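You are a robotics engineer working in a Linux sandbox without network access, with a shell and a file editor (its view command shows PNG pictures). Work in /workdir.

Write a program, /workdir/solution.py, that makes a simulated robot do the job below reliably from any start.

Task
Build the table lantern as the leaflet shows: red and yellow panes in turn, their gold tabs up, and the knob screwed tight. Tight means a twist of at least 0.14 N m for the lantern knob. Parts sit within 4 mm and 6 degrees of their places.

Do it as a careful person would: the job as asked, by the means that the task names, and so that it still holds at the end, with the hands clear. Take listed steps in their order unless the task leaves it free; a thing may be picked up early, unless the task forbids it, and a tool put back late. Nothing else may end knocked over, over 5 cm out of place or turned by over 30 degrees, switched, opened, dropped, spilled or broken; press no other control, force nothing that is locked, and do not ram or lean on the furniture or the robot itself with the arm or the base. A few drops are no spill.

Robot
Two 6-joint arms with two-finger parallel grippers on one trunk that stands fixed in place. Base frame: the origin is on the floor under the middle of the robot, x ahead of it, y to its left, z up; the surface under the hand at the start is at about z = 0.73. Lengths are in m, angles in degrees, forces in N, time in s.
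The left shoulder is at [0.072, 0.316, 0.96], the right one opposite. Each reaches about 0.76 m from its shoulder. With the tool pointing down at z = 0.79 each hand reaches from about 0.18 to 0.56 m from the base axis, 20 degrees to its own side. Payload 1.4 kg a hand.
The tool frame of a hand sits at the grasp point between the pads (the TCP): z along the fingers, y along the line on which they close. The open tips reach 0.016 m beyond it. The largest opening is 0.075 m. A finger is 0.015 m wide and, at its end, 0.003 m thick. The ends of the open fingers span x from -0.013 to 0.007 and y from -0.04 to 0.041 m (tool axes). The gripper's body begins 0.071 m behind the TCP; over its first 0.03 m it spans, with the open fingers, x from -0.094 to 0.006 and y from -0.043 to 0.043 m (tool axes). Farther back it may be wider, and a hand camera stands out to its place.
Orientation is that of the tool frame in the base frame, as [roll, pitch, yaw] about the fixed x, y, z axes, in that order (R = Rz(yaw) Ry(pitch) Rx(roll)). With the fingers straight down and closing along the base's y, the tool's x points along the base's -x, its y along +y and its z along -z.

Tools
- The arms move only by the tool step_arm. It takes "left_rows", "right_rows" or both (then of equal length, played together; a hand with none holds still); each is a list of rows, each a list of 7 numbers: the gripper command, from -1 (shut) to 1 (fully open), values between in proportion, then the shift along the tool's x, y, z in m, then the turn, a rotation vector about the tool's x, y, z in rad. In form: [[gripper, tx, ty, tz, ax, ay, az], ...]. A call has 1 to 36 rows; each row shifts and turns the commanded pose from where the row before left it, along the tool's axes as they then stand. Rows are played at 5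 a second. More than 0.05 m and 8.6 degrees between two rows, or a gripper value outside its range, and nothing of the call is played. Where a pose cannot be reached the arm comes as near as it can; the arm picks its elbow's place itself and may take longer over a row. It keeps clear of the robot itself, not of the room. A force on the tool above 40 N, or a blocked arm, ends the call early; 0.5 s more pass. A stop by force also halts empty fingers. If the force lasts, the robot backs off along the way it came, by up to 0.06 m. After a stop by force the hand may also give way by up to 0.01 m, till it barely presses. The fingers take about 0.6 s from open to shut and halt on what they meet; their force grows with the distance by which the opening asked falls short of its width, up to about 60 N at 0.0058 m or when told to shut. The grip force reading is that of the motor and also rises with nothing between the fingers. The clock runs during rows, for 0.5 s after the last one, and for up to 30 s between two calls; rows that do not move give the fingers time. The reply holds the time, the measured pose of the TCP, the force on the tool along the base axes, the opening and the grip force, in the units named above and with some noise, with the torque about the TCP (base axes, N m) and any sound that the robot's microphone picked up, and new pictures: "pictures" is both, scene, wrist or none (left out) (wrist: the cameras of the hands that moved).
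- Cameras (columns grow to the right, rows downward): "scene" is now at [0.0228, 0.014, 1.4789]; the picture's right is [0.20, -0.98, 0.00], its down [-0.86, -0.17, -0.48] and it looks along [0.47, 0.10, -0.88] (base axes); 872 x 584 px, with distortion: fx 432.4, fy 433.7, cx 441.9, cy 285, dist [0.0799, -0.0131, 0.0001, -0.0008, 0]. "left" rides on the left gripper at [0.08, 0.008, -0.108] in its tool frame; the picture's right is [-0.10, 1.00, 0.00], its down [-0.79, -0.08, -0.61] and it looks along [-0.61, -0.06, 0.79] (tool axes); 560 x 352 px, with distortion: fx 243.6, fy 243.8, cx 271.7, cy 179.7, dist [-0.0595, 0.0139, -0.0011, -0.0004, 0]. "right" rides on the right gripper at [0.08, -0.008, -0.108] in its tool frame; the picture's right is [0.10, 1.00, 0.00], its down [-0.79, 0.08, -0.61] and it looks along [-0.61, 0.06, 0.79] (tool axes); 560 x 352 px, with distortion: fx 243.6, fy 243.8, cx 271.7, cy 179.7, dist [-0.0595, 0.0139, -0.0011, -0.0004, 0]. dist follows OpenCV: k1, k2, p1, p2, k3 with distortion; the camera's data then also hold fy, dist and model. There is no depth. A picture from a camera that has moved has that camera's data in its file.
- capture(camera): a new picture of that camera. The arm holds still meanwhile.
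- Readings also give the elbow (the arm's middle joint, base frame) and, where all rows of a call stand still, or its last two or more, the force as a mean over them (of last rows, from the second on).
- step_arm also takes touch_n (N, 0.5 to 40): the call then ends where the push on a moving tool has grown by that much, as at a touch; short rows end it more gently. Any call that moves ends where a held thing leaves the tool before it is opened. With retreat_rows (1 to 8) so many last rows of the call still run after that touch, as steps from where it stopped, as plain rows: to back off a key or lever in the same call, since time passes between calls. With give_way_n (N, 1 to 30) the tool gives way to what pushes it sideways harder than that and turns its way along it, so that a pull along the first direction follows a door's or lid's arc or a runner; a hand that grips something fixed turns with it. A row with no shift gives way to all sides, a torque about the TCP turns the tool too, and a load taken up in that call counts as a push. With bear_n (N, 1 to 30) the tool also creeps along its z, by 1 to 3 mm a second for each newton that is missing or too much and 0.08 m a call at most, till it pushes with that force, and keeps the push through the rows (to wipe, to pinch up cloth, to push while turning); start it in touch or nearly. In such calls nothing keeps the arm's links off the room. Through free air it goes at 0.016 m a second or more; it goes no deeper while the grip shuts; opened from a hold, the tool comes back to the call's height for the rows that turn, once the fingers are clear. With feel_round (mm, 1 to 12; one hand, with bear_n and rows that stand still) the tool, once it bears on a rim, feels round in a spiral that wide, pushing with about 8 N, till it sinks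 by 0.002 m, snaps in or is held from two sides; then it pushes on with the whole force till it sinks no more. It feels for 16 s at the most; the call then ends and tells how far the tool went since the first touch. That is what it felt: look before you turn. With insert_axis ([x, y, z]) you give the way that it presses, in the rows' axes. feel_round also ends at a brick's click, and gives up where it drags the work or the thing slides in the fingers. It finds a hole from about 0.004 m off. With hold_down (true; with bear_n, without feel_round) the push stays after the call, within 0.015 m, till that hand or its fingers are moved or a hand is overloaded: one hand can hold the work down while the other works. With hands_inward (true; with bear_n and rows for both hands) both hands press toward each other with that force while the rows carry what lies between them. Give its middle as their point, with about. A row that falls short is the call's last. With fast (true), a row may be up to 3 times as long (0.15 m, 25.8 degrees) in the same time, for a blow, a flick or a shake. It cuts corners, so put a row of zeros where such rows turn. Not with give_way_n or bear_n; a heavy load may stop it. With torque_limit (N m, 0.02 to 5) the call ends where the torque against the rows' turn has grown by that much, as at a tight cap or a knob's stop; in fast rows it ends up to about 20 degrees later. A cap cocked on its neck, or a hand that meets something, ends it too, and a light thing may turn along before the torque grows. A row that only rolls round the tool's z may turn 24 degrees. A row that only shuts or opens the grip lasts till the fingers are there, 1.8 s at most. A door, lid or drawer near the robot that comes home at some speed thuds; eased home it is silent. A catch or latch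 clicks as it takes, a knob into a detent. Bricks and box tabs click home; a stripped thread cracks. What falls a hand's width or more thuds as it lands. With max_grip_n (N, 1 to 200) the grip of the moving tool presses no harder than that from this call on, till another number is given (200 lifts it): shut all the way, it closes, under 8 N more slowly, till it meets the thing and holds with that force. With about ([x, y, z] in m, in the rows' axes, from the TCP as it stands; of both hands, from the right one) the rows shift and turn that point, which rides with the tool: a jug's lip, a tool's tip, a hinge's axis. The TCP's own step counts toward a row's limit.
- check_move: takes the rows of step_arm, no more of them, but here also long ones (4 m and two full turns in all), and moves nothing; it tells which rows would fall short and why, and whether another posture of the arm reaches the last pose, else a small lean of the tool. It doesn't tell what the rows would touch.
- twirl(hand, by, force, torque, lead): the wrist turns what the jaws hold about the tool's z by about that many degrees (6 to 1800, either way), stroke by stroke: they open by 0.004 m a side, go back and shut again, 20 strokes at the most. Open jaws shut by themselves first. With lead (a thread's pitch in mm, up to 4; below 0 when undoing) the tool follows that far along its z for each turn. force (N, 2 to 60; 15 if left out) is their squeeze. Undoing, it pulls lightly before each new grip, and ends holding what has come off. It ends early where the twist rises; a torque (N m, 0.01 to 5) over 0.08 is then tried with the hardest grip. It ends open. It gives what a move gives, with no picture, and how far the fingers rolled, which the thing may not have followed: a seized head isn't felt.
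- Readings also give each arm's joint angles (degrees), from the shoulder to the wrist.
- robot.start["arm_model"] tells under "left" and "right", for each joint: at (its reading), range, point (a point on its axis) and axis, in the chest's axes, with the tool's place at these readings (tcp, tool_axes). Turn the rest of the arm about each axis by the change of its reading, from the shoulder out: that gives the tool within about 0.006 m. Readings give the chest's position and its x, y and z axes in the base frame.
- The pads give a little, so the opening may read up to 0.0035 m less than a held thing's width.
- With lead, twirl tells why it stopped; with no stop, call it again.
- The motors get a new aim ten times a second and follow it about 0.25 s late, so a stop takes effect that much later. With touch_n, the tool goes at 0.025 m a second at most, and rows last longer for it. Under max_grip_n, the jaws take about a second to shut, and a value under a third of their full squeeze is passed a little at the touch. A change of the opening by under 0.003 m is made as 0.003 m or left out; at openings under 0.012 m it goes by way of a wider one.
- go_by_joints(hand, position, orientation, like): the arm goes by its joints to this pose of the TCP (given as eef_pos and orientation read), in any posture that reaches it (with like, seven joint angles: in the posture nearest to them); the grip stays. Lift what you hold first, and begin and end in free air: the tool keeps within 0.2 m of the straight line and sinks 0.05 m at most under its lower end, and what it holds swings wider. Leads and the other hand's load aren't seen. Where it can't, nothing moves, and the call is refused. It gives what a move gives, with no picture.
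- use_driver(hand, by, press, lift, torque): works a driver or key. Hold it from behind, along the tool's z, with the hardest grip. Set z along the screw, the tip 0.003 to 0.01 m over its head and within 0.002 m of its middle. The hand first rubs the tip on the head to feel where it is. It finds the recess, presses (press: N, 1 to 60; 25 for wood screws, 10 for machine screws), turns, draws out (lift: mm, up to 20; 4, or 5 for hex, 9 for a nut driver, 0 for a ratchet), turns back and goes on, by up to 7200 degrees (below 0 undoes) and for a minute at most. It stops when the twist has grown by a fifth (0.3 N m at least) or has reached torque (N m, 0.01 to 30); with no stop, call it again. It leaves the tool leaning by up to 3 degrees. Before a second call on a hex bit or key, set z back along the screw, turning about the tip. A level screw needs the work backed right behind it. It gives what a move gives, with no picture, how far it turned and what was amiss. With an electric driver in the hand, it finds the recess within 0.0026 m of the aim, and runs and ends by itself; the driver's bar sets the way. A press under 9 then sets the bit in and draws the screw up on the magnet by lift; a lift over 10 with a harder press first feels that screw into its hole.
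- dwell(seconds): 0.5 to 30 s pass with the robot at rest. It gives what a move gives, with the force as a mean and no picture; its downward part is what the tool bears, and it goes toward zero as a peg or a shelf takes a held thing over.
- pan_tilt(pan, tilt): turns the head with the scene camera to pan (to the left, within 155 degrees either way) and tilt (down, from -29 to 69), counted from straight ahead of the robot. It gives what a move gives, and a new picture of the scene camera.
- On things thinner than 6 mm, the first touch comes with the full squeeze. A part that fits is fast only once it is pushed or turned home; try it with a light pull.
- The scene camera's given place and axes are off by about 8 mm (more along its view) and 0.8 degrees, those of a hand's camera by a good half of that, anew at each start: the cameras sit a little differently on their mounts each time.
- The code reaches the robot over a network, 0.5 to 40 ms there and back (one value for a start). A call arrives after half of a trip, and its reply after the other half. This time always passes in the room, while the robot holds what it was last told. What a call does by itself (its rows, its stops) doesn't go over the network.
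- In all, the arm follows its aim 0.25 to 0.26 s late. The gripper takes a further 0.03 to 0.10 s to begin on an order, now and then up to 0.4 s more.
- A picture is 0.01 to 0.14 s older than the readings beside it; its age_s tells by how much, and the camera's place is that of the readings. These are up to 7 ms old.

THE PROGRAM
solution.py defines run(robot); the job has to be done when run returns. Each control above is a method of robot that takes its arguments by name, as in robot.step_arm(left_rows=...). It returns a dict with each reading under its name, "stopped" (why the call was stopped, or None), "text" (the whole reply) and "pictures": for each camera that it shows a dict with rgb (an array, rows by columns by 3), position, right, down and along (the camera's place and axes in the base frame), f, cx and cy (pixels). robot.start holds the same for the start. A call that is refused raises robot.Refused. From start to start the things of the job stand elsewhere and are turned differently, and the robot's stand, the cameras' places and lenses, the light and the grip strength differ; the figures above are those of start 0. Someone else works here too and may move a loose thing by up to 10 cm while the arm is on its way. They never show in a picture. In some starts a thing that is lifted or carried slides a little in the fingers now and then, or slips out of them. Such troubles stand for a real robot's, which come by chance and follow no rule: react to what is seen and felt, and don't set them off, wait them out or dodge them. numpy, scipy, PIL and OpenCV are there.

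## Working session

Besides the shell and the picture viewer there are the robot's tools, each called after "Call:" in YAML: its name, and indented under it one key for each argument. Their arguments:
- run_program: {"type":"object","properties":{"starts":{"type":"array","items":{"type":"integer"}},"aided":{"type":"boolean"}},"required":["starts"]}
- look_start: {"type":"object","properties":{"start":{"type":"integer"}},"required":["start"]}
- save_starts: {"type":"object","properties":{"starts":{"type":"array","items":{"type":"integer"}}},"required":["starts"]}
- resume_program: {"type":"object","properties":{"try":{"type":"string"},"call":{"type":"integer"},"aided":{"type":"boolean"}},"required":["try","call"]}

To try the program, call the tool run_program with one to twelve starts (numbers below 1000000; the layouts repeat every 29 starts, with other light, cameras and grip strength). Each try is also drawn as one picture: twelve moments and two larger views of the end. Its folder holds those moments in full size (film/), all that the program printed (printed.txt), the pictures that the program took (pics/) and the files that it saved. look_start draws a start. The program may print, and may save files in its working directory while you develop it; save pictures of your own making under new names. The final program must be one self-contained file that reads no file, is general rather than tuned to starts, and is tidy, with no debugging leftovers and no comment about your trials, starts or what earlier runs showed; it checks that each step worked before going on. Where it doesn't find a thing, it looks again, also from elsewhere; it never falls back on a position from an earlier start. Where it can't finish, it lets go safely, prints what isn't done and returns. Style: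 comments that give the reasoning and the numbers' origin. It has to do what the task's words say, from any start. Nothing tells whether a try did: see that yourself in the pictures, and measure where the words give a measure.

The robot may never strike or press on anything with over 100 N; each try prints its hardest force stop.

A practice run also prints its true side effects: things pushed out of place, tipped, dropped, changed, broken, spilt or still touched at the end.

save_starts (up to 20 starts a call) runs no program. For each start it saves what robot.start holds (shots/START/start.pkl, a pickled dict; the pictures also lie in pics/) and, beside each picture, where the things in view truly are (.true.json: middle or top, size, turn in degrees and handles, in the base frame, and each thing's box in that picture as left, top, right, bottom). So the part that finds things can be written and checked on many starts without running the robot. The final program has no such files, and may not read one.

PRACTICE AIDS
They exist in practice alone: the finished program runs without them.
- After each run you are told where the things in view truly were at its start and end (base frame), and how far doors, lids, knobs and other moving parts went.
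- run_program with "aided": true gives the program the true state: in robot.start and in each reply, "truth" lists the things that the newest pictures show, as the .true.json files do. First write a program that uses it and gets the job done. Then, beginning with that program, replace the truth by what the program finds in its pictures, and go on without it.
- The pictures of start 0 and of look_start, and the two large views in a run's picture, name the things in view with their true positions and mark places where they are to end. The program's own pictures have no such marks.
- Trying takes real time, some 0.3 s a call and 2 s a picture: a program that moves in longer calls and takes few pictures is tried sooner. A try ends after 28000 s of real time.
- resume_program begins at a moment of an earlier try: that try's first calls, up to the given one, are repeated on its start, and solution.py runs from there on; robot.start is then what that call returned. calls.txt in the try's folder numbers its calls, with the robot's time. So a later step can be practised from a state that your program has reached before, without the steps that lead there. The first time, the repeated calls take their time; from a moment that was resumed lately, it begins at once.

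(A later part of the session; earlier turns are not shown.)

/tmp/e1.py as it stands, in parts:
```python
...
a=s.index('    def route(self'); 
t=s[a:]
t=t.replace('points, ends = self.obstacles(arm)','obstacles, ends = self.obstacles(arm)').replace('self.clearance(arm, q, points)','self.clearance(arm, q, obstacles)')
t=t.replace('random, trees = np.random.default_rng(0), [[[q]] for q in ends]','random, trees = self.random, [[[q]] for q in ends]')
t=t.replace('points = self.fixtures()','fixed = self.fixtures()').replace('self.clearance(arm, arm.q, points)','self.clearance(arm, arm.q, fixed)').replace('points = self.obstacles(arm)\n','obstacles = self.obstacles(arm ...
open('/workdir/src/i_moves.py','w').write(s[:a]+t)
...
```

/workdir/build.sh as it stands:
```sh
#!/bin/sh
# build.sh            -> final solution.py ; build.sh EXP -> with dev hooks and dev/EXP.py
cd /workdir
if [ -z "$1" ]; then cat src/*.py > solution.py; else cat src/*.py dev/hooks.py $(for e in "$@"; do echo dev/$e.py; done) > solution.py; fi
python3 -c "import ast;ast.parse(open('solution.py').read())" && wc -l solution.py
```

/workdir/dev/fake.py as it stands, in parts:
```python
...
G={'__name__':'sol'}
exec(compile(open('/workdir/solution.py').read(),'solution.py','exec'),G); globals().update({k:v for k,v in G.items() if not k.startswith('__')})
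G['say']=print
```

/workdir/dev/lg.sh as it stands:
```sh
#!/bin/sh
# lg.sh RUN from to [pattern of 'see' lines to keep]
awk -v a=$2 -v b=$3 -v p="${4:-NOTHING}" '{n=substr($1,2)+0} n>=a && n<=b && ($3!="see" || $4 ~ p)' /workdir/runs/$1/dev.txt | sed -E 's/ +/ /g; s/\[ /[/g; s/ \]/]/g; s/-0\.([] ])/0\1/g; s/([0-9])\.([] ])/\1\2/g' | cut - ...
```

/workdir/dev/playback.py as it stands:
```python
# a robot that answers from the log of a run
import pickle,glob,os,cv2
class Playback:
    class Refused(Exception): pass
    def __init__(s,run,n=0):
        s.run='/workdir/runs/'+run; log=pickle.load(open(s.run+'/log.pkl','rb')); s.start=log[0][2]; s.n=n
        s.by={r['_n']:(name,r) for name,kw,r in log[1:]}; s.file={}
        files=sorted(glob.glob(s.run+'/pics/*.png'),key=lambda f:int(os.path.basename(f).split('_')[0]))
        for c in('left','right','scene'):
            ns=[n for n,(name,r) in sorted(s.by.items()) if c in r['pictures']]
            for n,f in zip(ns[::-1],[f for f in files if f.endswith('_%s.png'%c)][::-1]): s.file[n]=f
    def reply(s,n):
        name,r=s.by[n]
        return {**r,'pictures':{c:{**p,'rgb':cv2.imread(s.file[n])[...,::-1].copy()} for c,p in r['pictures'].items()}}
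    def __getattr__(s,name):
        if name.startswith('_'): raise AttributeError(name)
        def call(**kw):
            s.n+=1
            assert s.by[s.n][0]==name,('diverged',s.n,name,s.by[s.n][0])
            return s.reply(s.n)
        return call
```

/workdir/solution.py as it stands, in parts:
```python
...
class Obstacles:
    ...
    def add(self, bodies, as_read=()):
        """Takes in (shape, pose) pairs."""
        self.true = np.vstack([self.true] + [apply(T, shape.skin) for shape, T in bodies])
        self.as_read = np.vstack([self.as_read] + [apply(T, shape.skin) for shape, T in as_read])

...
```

Call:
resume_program:
  try: "040_start43"
  call: 503

```text
start 43: the program ran to its end; ended at 1031 s after 43 calls; force stops 0; side effects: none; picture: runs/041_start43/film.png
truly, at the start (base frame, m): lantern foot middle [0.366, -0.061, 0.75], turned -96.0 degrees; battery candle middle [0.553, -0.243, 0.777], turned -120.0 degrees; lantern post middle [0.325, 0.174, 0.82], turned -173.0 degrees; lantern post middle [0.379, 0.181, 0.82], turned -173.0 degrees; lantern post middle [0.434, 0.188, 0.82], turned -173.0 degrees; lantern post middle [0.332, 0.12, 0.82], turned -173.0 degrees; lantern post middle [0.386, 0.127, 0.82], turned -173.0 degrees; lantern post middle [0.441, 0.135, 0.82], turned -173.0 degrees; fish pane middle [0.355, 0.305, 0.82], turned -88.0 degrees; blossom pane middle [0.403, 0.307, 0.82], turned -88.0 degrees; fish pane middle [0.502, 0.312, 0.82], turned -88.0 degrees; blossom pane middle [0.455, 0.31, 0.82], turned -88.0 degrees; fish pane middle [0.552, 0.314, 0.82], turned -88.0 degrees; blossom pane middle [0.602, 0.316, 0.82], turned -88.0 degrees; crown frame middle [0.339, -0.329,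 0.736], turned -64.0 degrees; lantern roof middle [0.631, -0.5, 0.779], turned 120.0 degrees
truly, at the end (base frame, m): lantern foot middle [0.339, -0.049, 0.75], turned -108.0 degrees; battery candle middle [0.338, -0.049, 0.803], turned -78.0 degrees; lantern post middle [0.396, -0.112, 0.827], turned 132.0 degrees; lantern post middle [0.423, -0.032, 0.827], turned 161.0 degrees; lantern post middle [0.366, 0.032, 0.827], turned 161.0 degrees; lantern post middle [0.313, -0.13, 0.827], turned 162.0 degrees; lantern post middle [0.256, -0.067, 0.827], turned 146.0 degrees; lantern post middle [0.282, 0.014, 0.827], turned 147.0 degrees; fish pane middle [0.393, 0.001, 0.832], turned -48.0 degrees; blossom pane middle [0.285, -0.099, 0.832], turned -48.0 degrees; fish pane middle [0.354, -0.122, 0.832], turned -168.0 degrees; blossom pane middle [0.323, 0.022, 0.832], turned -168.0 degrees; fish pane middle [0.269, -0.028, 0.832], turned -108.0 degrees; blossom pane middle [0.41, -0.071, 0.832], turned -108.0 degrees; crown frame middle [0.339, -0.049, 0.891], turned -48.0 degrees; lantern roof middle [0.631, -0.5, 0.779], turned 120.0 degrees
```

```bash
cd /workdir/dev; W=190 ./lg.sh 041_start43 503 600 pane | head -50; cat /tmp/old.txt | cut -c1-700; echo; cat /tmp/new.txt | cut -c1-700; pgrep -af rp.py
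```

```text
[503 0s] CHECKPOINT 503 cpu 1
[503 0s] > add_one [pane0 pane1 pane2 pane3 pane4 pane5]
[504 0s] see pane0 True s#504 0.70/263 d [0 -0.1 0 0 0 0] 
[504 0s] > watch right [403.6 -71.5 921.7] 0.4363 2.832 . []
[505 957s] < watch True q [2 -2 107 55 -49 -66] d 0.28
[505 957s] > take pane0 plan(left w60)
[507 965s] see pane0 True l#507 0.88/487 d [0 0.6 -0.3 -0.1 0.1 0.2] 
[508 967s] line to [590.9 317 920.4] miss [-1 -0.1 -1.3 -0.1 0 0] F [-2 1 1] w 0.0 gap 72.4
[509 967s] see pane0 True l#509 0.82/543 d [0.1 -0.1 -0.1 0 0.2 0.1] 
[510 969s] line to [591.6 316.9 895.3] miss [-0.3 0.6 -0.8 0.1 0.3 0] F [0 0 3] w 0.0 gap 72.4
[510 969s] settle [0.4 -0.6 0.9] -> [0.4 -0.6 0.9] max 0.6 in 0
[512 972s] shut 20 gap 59.7
[513 975s] line to [590.4 317.5 934.1] miss [0.8 -0.2 2.5 0 -0.3 0] F [0 0 -3] w 0.3 gap 59.7
[514 981s] > insert pane0 crown [63.7 -36.8 -129] yaw 60.0 tilt 0.0
[517 981s] see pane0 True r#515 0.88/299 l#516 0.66/612 s#517 0.81/132 r#515 0.86/294 l#516 0.89/595 s#517 0.99/134 d [0.8 -1.3 -6.8 -0.4 -0.3 -0.4] 
[518 985s] line to [397.3 -68.4 1059.6] miss [0.2 -0.4 0.7 -0.1 0.1 -0.3] F [4 -5 4] w 0.3 gap 59.2
[521 985s] see pane0 True r#519 0.90/430 l#520 0.89/597 s#521 0.95/133 d [0.2 -0.1 -0.1 0 0 -0.3] 
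[523 989s] settle [-0.4 0.9 -1.3] -> [0.2 -0.3 -0.7] max 0.5 in 2
[523 989s] > sink pane0 crown [63.7 -36.8 -129] yaw 60.0 tilt 0.0
[526 994s] line to [397.6 -69.2 1033] miss [-0.2 0.6 -0.6 0.2 0.1 0] F [3 -5 2] w 0.3 gap 59.2
[527 997s] line to [397.6 -69.2 992.3] miss [-0.5 0.9 0.9 -0.1 -0.1 0.1] F [4 -5 2] w 0.3 gap 59.2
[528 999s] line to [397.6 -69.2 953.2] miss [-0.6 0.5 -1.6 0 0.1 0] F [1 0 2] w 0.3 gap 59.2
[529 1002s] line to [397.6 -69.2 930.4] miss [-0.1 0.3 -0.8 0 0.1 0] F [0 0 2] w 0.3 gap 59.2
[530 1003s] line to [397.6 -69.2 923.6] miss [-0.3 0.9 -0.8 0 0 0.1] F [1 0 2] w 0.3 gap 59.2
[531 1005s] line to [397.6 -69.2 918.9] miss [0.1 0.2 -0.5 0.1 0.1 -0.1] F [0 0 1] w 0.3 gap 59.2
[531 1005s] < sink True rel [0.5 0.4 3.9 0.1 -0.1 -0.1]
[534 1005s] see pane0 True l#533 0.79/512 s#534 0.99/42 l#533 0.87/495 s#534 0.95/40 d [2.6 -0.9 -0.6 -0.2 -0.5 0.1] 
[534 1005s] > let_go left
[537 1011s] line to [398 -69.3 948.6] miss [0 -0.3 0.5 -0.1 -0.1 0] F [0 0 -3] w 0.0 gap 72.1
[540 1011s] see pane0 True r#538 0.52/80 l#539 0.82/407 s#540 0.99/74 d [0.3 0.2 0.2 0 0.1 0] 
[540 1011s] < insert None rel [0.3 -0.2 0.2 0.1 0 0]
[540 1011s] CHECKPOINT 540 cpu 14
[540 1011s] > finish
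[540 1011s] > withdraw
[541 1014s] > park left
[544 1024s] > park right
[546 1030s] END real 120 s, cpu 14 s
030_start1 ca@38(0.1 -0.3 -0.3) po@72(-0.6 0.4 -0.0) po@105(0.2 0.2 -0.7) po@138(-0.6 1.8 1.1) po@175(-1.6 1.6 1.5) po@212(-0.3 1.0 0.4) po@247(0.2 0.7 0.2) cr@285(0.4 -0.9 0.6 y-0.0) pa@321(0.5 0.2 0.8 y-1.0) pa@359(0.3 -0.1 0.4 y-0.0) pa@398(0.7 -0.4 -0.2 y0.8) pa@433(0.6 -0.6 0.5 y0.1) pa@467(0.1 -0.7 0.0 y-0.1) pa@503(-0.6 0.1 0.4 y1.8) ro@541(0.1 -0.2 0.1 y-0.8)
030_start1 rms [0.58 0.81 0.62]
030_start3 ca@34(0.2 -1.0 -0.1) po@70(0.4 -1.0 -0.8) po@103(0.6 -1.3 -0.8) po@136(1.2 0.2 0.3) po@169(1.2 0.2 0.8) po@202(0.8 0.5 1.0) po@236(0.9 0.5 0.6) cr@273(1.0 -0.3 1.4 y0.2) pa@345(0.7 -0.5 1.1 y1.1) pa@380(0.6 -0.3 1.5 y-0.1) pa@416(1.7 0.6 1.0 y-0.6) pa@453(-0.0 0.4 0.7 y0.2) pa@504(1.3 1.0 1.4 y0.7) pa@550(-0.2 -0.3 1.6 y-1.0)
030_start3 rms [0.91 0.67 1.02]
030_start10 ca@35(0.3 -0.1 0.9) po@68(-0.3 0.7 -0.4) po@102(-0.4 0.4 0.4) po@138(-0.6 0.6 1.0) po@171(-1.6 0.6 0.5) po@205(-2.1 4.7 1.6) po@237(-0.5 1.3 1.1) cr@272(0.5 0.5 0.9 y0.1) pa@308(0.1 -0.1 1.8 y-0.1) pa@348(1.0 -0.2 0.5 y-0.1) pa@384(0.7 0.5 1.3 y-0.1) pa@422(1.1 0.6 0.7 y1.2) pa@434(3.3 -5.7 1.3 y0.9) pa@463(0.5 0.4 0.1 y-0.4) pa@500(0.1 -0.3 0.2 y0.1) ro@541(-0.0 -0.1 0.2 y0.0)
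030_start10 rms [1.18 1.91 0.96]
Traceback (most recent call last):
  File "/workdir/dev/rp.py", line 57, in <module>
    for a in sys.argv[1:]: replay(a.split(':')[0],*map(int,a.split(':')[1:]))
                           ~~~~~~^^^^^^^^^^^^^^^^^^^^^^^^^^^^^^^^^^^^^^^^^^^^
  File "/workdir/dev/rp.py", line 20, in replay
    evs=pickle.load(open(P.run+'/ev.pkl','rb')); from collections import Counter; burst=Counter(e[1] for e in evs if e[0]=='seat')
                    ~~~~^^^^^^^^^^^^^^^^^^^^^^
FileNotFoundError: [Errno 2] No such file or directory: '/workdir/runs/031_start7/ev.pkl'
029_start4 ca@34(-1.3 -0.5 0.3) po@68(-0.7 0.4 -0.7) po@104(-0.8 0.9 0.3) po@136(-1.0 0.4 -0.1) po@168(-0.2 0.8 0.7) po@203(0.3 0.6 0.7) po@238(0.3 0.6 0.2) cr@274(0.5 0.2 0.2 y0.0)
029_start4 rms [0.74 0.58 0.47]
029_start5 ca@36(0.3 -0.6 0.2) po@70(0.1 1.1 -0.5) po@104(0.8 0.7 -0.4) po@135(0.5 0.3 -0.2) po@168(0.7 1.0 0.1) po@199(-0.1 0.8 0.5) po@234(-0.5 1.9 0.3) cr@269(0.9 0.2 0.7 y0.1)
029_start5 rms [0.56 0.96 0.43]

030_start1 ca@38(0.1 -0.3 -0.3) po@72(-0.6 0.4 -0.0) po@105(0.2 0.2 -0.7) po@138(-0.6 1.8 1.1) po@175(-1.6 1.6 1.5) po@212(-0.3 1.0 0.4) po@247(0.2 0.7 0.2) cr@285(0.4 -0.9 0.6 y-0.0) pa@321(0.5 0.2 0.8 y-1.0) pa@359(0.3 -0.1 0.4 y0.1) pa@398(0.7 -0.4 -0.2 y0.8) pa@433(0.6 -0.5 0.5 y0.2) pa@467(0.1 -1.1 -0.0 y-0.8) pa@503(-0.6 0.1 0.4 y1.8) ro@541(0.0 -0.2 0.1 y-0.8)
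030_start1 rms [0.58 0.83 0.62]
030_start3 ca@34(0.2 -1.0 -0.1) po@70(0.9 -1.5 -0.9) po@103(0.6 -1.3 -0.8) po@136(1.4 0.1 0.3) po@169(1.2 0.1 0.8) po@202(1.0 0.4 1.1) po@236(1.0 0.5 0.6) cr@273(1.0 -0.3 1.4 y0.2) pa@345(0.7 -0.5 1.1 y1.1) pa@380(0.6 -0.3 1.5 y-0.2) pa@416(1.8 0.5 0.9 y-0.7) pa@453(-0.0 0.4 0.7 y0.0) pa@504(1.4 0.6 1.4 y0.6) pa@550(-0.3 -0.2 1.8 y-0.9)
030_start3 rms [0.99 0.69 1.05]
030_start10 ca@35(0.3 -0.1 0.9) po@68(-0.1 0.7 -0.5) po@102(-0.4 0.4 0.5) po@138(-0.6 0.5 1.1) po@171(-1.7 0.6 0.5) po@205(-1.4 3.7 1.6) po@237(-0.6 1.3 1.1) cr@272(0.5 0.5 0.9 y0.1) pa@308(-0.0 -0.2 1.9 y-0.4) pa@348(1.0 -0.2 0.5 y-0.1) pa@384(0.6 0.5 1.4 y0.0) pa@422(1.1 0.6 0.7 y1.2) pa@434(3.4 -5.9 1.1 y0.9) pa@463(0.5 0.4 0.1 y-0.3) pa@500(-0.1 -0.3 0.1 y0.5) ro@541(-0.0 -0.1 0.2 y0.0)
030_start10 rms [1.13 1.81 0.95]
Traceback (most recent call last):
  File "/workdir/dev/rp.py", line 57, in <module>
    for a in sys.argv[1:]: replay(a.split(':')[0],*map(int,a.split(':')[1:]))
                           ~~~~~~^^^^^^^^^^^^^^^^^^^^^^^^^^^^^^^^^^^^^^^^^^^^
  File "/workdir/dev/rp.py", line 20, in replay
    evs=pickle.load(open(P.run+'/ev.pkl','rb')); from collections import Counter; burst=Counter(e[1] for e in evs if e[0]=='seat')
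                    ~~~~^^^^^^^^^^^^^^^^^^^^^^
FileNotFoundError: [Errno 2] No such file or directory: '/workdir/runs/031_start7/ev.pkl'
029_start4 ca@34(-1.3 -0.5 0.3) po@68(-0.7 0.4 -0.7) po@104(-0.7 0.8 0.3) po@136(-1.0 0.3 -0.1) po@168(-0.2 0.9 0.7) po@203(0.4 0.6 0.8) po@238(0.3 0.6 0.2) cr@274(0.5 0.2 0.2 y0.0)
029_start4 rms [0.72 0.59 0.49]
029_start5 ca@36(0.3 -0.6 0.2) po@70(0.2 1.1 -0.5) po@104(0.8 0.7 -0.4) po@135(0.5 0.4 -0.2) po@168(0.7 1.0 0.2) po@199(-0.1 0.8 0.6) po@234(-0.5 1.9 0.6) cr@269(0.9 0.2 0.7 y0.1)
029_start5 rms [0.56 0.97 0.47]
```

```bash
cd /workdir; cp -r src src_v10; rm -rf src_t; ./build.sh; python3 -m pyflakes solution.py 2>&1 | head; python3 - <<'EOF'
import ast,re,collections
s=open('/workdir/solution.py').read(); t=ast.parse(s)
words=collections.Counter(re.findall(r'[A-Za-z_]\w*',re.sub(r'#.*','',s)))
names=set()
for n in ast.walk(t):
    if isinstance(n,(ast.FunctionDef,ast.ClassDef)): names.add(n.name)
    if isinstance(n,ast.Name) and isinstance(n.ctx,ast.Store): names.add(n.id)
    if isinstance(n,ast.Attribute) and isinstance(n.ctx,ast.Store): names.add(n.attr)
    if isinstance(n,ast.alias): names.add((n.asname or n.name))
    if isinstance(n,ast.arg): names.add(n.arg)
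print([n for n in names if words[n]<2])
# locals stored but never loaded
for f in ast.walk(t):
    if isinstance(f,ast.FunctionDef):
        st={n.id for n in ast.walk(f) if isinstance(n,ast.Name) and isinstance(n.ctx,ast.Store)}|{a.arg for a in f.args.args}
        ld={n.id for n in ast.walk(f) if isinstance(n,ast.Name) and isinstance(n.ctx,ast.Load)}
        u=st-ld-{'_','self'}
        if u: print(f.name,u)
L=s.split('\n'); print(sum(len(l)>120 for l in L),sum(len(l)>130 for l in L))
EOF
for f in src/*.py; do awk -v f=$(basename $f .py) 'length>120{print f":"NR":"length": "$0}' $f; done
```

```text
2382 solution.py
python3.13: No module named pyflakes
['wrap']
61 22
a_head:77:124:     """Tool poses (... x 4 x 4) raised within the plane between the jaws, so that these keep clear of what they straddle."""
b_shape:114:127:         return np.vstack([apply(T, points) for T, points, _ in each]), np.vstack([along @ T[:3, :3].T for T, _, along in each])
c_parts:14:127: FLOOR, CROWN, PANE = np.array([26, 155, 153]) * MM      # the foot's floor and the crown's seat over the table; a pane's height
c_parts:37:124:     add_rails(shape, [(3, 26.2), (3, 35.3), (5.8, 37.3), (8.3, 37.3), (8.3, 26.2)], [(5.8, 37.3), (8.3, 37.3), (8.3, 26.2)])
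d_view:59:122:                 cv2.fillConvexPoly(depth, cv2.convexHull(np.rint(self.project(seen)).astype(np.int32)), seen[:, 2].mean())
d_view:150:128:         self.covered = (self.depths < 9) | (cv2.resize(beyond.reshape(pixels.shape[:2]) * 1.0, (view.width, view.height)) > 0.5)
d_view:154:125:         """The share of points (camera frame, ... x n x 3) that are not on bare table; 0 unless some explain fresh pixels."""
d_view:179:129:                 seen, ahead = (apply(T, points).astype(np.float32) + shifts[kept[same], None] for points in outlines[tuple(key)])
e_a_kin:33:126:         points.append(points[-1] + self.FORE * leaning(shoulder + elbow) + self.CRANK * leaning(shoulder + elbow - np.pi / 2))
e_a_kin:62:122:                          -np.arcsin(np.clip(across[..., 2], -1, 1)), np.arctan2(across[..., 0], across[..., 1])], axis=-1)
f_belief:91:130:     slope = np.stack([((view.project(seen + 1e-5 * axis) - pixels) * normals).sum(axis=1) for axis in T[:3, :3].T], axis=1) / 1e-5
g_arm:31:136:         self.base = Thing(belief, 'base', T=pose(self.linkage.base + mm(5, 0, 0), -0.6 * DEG * Y), cover=doubt([6, 4, 4], [.4, .6, .3]))
g_arm:38:121:         self.holding, self.span, self.weight = None, 0.0, 0.0      # of a held thing: its Grip, the gap on it, its weight
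g_arm:50:125:         beyond = np.cumsum(moments[..., ::-1, :], axis=-2)[..., ::-1, :] - points * np.c_[np.cumsum(self.MASSES[::-1])[::-1]]
g_arm:69:124:         """The change of the joints, by the shoulder alone, that lowers a place by 1 m; and the way that the place takes."""
h_eyes:220:121:         fit = Fit(view, jaw_shape(round(arm.gap / MM)), inv(arm.camera.T), jacobian @ self.belief.cover @ jacobian.T, [])
h_eyes:227:141:         """Turns the head to the table and returns its picture. The window's rails look like the far edge, so several distances are tried."""
h_eyes:230:142:         fits = [Fit(view, table_shape(), inv(view.read) @ pose([x, 0, TABLE]), doubt([20, 80, 12], [0.7, 0.7, 2]), self.hiders(self.head, []))
h_eyes:245:122:         others = [each for each in self.things if each.parent is parent and each.kind is thing.kind and each is not thing]
h_eyes:257:135:             poses += [thing.T] + [pose(thing.middle(), np.pi * Z) @ pose(-thing.middle()) @ thing.T] * int(tilt_of(thing.T) > 45 * DEG)
h_eyes:271:131:             if fit.length >= self.ENOUGH and fit.share >= thing.kind.share + 1.3 / np.sqrt(fit.length) and filled > 0.65 and apart:
h_eyes:280:131:         """Seeks the lost things in a picture and checks the loose ones; returns those that miss from their places on the table."""
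i_moves:44:123:             for left in range(int(max(np.linalg.norm(way[:3]) / 0.048, np.linalg.norm(way[3:]) / (8.4 * DEG))) + 1, 0, -1):
i_moves:45:126:                 step = (step_between(arm.command, T) / left).round(4)       # as the robot reads it, lest the sums drift apart
i_moves:68:136:             lead = lead * (1 - np.array([.5, 0, .4, .6, .4, .4]) * np.exp(-np.abs(run) / (0.25 * DEG)))     # tiny moves meet less of it
i_moves:115:125:                 options.append((np.sum((miss - A @ step) ** 2) + np.sum((0.1 * DEG * A) ** 2) + damping * step @ step, step))
i_moves:157:130:         fixed.add([(thing.shape, thing.world()) for thing in self.known() if thing.parent not in self.arms and thing not in skip])
i_moves:175:122:             own = nearest([upper], np.vstack([apply(T, shape.skin[::3]) for shape, T in (jaws, wrist)]), 10 * MM) - 3 * MM
i_moves:190:121:         count = 20 * max(np.linalg.norm(np.diff(T[:, :3, 3], axis=0), axis=1).max() / (25 * MM), turns.max() / (5 * DEG))
i_moves:277:145:         screens = Group([(thing.shape, thing.world()) for thing in self.known() if thing.parent not in self.arms] + [(self.TRUNK, self.trunk())])
i_moves:283:131:             blocked, *hidden = screens.hides(np.array([target - 0.13 * unit(sights[each]), *wanted]), cameras[each, :3, 3], 3 * MM)
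i_moves:287:133:                 room = min(self.clearance(arm, q[each], obstacles, JAW_SPAN) + 15 * MM, self.clearance(arm, q[each], busy, JAW_SPAN))
j_hands:29:121:         """(arm, grip, ease of each hold) for taking a thing that stands at T (... x 4 x 4, all upright or all lying)."""
j_hands:37:148:         return [(arm, grip._replace(holds=grip.holds[take > -np.inf]), take[take > -np.inf]) for arm, grip, take in self.ways(thing, thing.world())]
j_hands:59:130:             rooms = [self.clearance(arm, arm.joints_for(thing.world() @ hold), robot, grip.opening, False) for hold in grip.holds]
j_hands:71:137:             options += [(merits[goal, hold], Plan(arm, grip, grip.holds[hold], goal)) for goal, hold in np.argwhere(np.isfinite(merits))]
j_hands:78:135:                 rooms[key] = min(self.clearance(arm, arm.joints_for(backed(tool, h)), obstacles[arm], opening, False) for h in heights)
j_hands:86:123:             at_take = 8 * MM if thing.parent is plan.arm else room(plan, thing.world(), np.linspace(0, thing.kind.rise, 3))
j_hands:103:136:         clear = cKDTree(others[others[:, 2] < TABLE + 0.2, :2]).query(rims[..., :2], distance_upper_bound=0.02)[0].min(axis=1) > 15 * MM
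j_hands:176:127:         """Notes that a thing is in the hand. The pads centre it and square it to themselves, but it may pivot between them."""
j_hands:225:124:                 self.follow(arm, [arm.q + share * way * arm.stoop(thing.world()[:3, 3])[0] for share in (0.3, 0.6, 0.8, 1)])
j_hands:228:123:                 way = min(np.clip(min(2 * depth, before[2] - 16 * MM), 6 * MM, 40 * MM), before[2] - joint.rest + 1.5 * MM)
j_hands:229:132:                 self.line(arm, raised(base.world() @ seat, before[2] - way - push) @ inv(thing.T), max(2 * MM, way / 8), free=False)
k_job:46:133:             votes = {pane: np.clip((np.array(pane.tints) - 0.52) / 0.1, -1, 1).sum() / (len(pane.tints) + 10) for pane in self.panes}
k_job:56:144:         """The orders of the free slots that give the loose panes their colours in turn, and the ease of each move (orders x panes x crowns)."""
k_job:75:127:         The hand's camera hangs low behind the fingers, so it takes the nearest parts first and fills the farthest seats first.
k_job:89:140:             pairs = list(dict.fromkeys((loose[i], order[i]) for order, ease in ranked for i in np.argsort(ease > -10 * DEG, kind='stable')))
k_job:123:137:             ways = [(arm, grip, take.max(axis=0)) for arm, grip, take in self.ways(parts[0], np.array([part.world() for part in parts]))]
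k_job:124:128:             if not parts[0].kind.period:        # round parts: one turn in the seat stands for all, with any heading of the hand
k_job:141:126:         plan = self.choose(foot, goals, (0, 25 * MM), np.where(worth > now + 1.5 * DEG, 10 * (worth - 0.3 * shifts), -np.inf))
k_job:147:134:         """Lays a part on the table, or stands a pane in the rack; where given, so that it can next be brought to one of the goals."""
k_job:153:130:             groups.append(self.free_poses(part, rest, 40 * MM, np.arange(0, part.kind.period or 1 if upright else 360, 20) * DEG))
k_job:156:122:             shift, aside = (np.linalg.norm(poses[:, :2, 3] - thing.world()[:2, 3], axis=1) for thing in (part, self.foot))
k_job:159:121:                 worths[-1] += 2 * np.maximum(self.prospect(self.ways(part, poses), goals, self.heights(part)), -30 * DEG)
k_job:231:124:         """A jolt to the crown may let a post slip out and lean on it. Looks from both sides, and strikes such posts off."""
k_job:242:121:         """Leaning posts stand up by themselves while the crown is lifted off their pins; the panes stay in its slots."""
k_job:266:144:         knobs = np.array([[pose(centre + height * Z, (middle + swing) * Z) for height, swing in stops] for centre, middle in zip(centres, out)])
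k_job:270:123:         """Turns the knob stroke by stroke. The hand cannot point straight down this high, so it leans and swings round."""
k_job:331:121:         for place in sorted(places[places[:, 0] < 0.75], key=lambda place: np.linalg.norm(place - thing.world()[:3, 3])):
k_job:359:122:         """Clears the head's view and looks everything over; what is not where it was counts as lost until it is found."""
k_job:414:137:         return ['fit %d x %s' % (names.count(name), name) for name in dict.fromkeys(names)] + ['screw the knob tight'] * (not self.tight)
```

```bash
cd /workdir; for r in runs/040_* runs/036_*; do echo $r $(grep -m1 "> put_down foot" $r/dev.txt | cut -c1-100) "|" $(grep -A1 -m1 "find . scene foot" $r/dev.txt | tail -1 | cut -c1-100); done | sed -E 's/ +/ /g'
```

```text
runs/040_start100 [26 125s] > put_down foot [390.7 -16.5 730. ] yaw -25.3 tilt 0.0 | [5 12s] < find True [475.8 -56.4 730. ] yaw -13.4 tilt 0.0
runs/040_start104 | [5 14s] < find True [363.6 64.5 730. ] yaw -0.4 tilt 0.0
runs/040_start122 | [5 11s] < find True [360.1 139.2 730. ] yaw 27.0 tilt 0.0
runs/040_start33 [27 118s] > put_down foot [383.1 -6.8 730. ] yaw 17.3 tilt 0.0 | [5 10s] < find True [425.5 -46.3 730. ] yaw 17.0 tilt 0.0
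runs/040_start43 [29 132s] > put_down foot [341. -42.9 730. ] yaw 12.1 tilt 0.0 | [5 12s] < find True [358.1 -60.4 730. ] yaw 23.7 tilt 0.0
runs/040_start47 | [5 13s] < find True [493.5 1.5 730. ] yaw -13.1 tilt 0.0
runs/040_start48 [26 118s] > put_down foot [391.4 -19.9 730. ] yaw -6.1 tilt 0.0 | [5 14s] < find True [405.2 -36.4 730. ] yaw -29.9 tilt 0.0
runs/040_start54 | [5 14s] < find True [406.8 66. 730. ] yaw -5.4 tilt 0.0
runs/040_start59 | [5 13s] < find True [424.4 32.4 730. ] yaw 4.3 tilt 0.0
runs/040_start79 | [5 10s] < find True [448.9 79.8 730. ] yaw 11.5 tilt 0.0
runs/040_start87 | [5 14s] < find True [391.9 76.7 730. ] yaw -24.1 tilt 0.0
runs/040_start96 [27 111s] > put_down foot [368. -10.6 730. ] yaw -15.6 tilt 0.0 | [5 13s] < find True [397.9 -4.9 730. ] yaw -3.3 tilt 0.0
runs/036_start45 | [5 12s] < find True [404. 20.1 730. ] yaw -1.0 tilt 0.0
runs/036_start49 | [5 11s] < find True [361.3 -32.6 730. ] yaw -0.8 tilt 0.0
runs/036_start50 | [5 10s] < find True [432.2 74.9 730. ] yaw 10.9 tilt 0.0
runs/036_start51 | [5 12s] < find True [440.1 101.3 730. ] yaw -19.5 tilt 0.0
runs/036_start52 | [5 13s] < find True [397.4 20.5 730. ] yaw -27.9 tilt 0.0
runs/036_start53 [27 111s] > put_down foot [481.1 167.5 730. ] yaw -26.1 tilt 0.0 | [5 13s] < find True [531.4 144. 730. ] yaw -1.8 tilt 0.0
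runs/036_start55 [27 116s] > put_down foot [447.7 84.2 730. ] yaw -31.0 tilt 0.0 | [5 12s] < find True [515.4 33.3 730. ] yaw -19.2 tilt 0.0
runs/036_start56 | [6 16s] < find True [402.4 124.8 730. ] yaw -31.2 tilt 0.0
runs/036_start57 | [5 14s] < find True [338.3 83.7 730. ] yaw -20.3 tilt 0.0
runs/036_start58 | [5 13s] < find True [394.5 81.9 730. ] yaw -24.5 tilt 0.0
runs/036_start65 | [5 10s] < find True [422.7 23.5 730. ] yaw -10.2 tilt 0.0
runs/036_start68 | [5 13s] < find True [421.8 88.2 730. ] yaw 25.0 tilt 0.0
```

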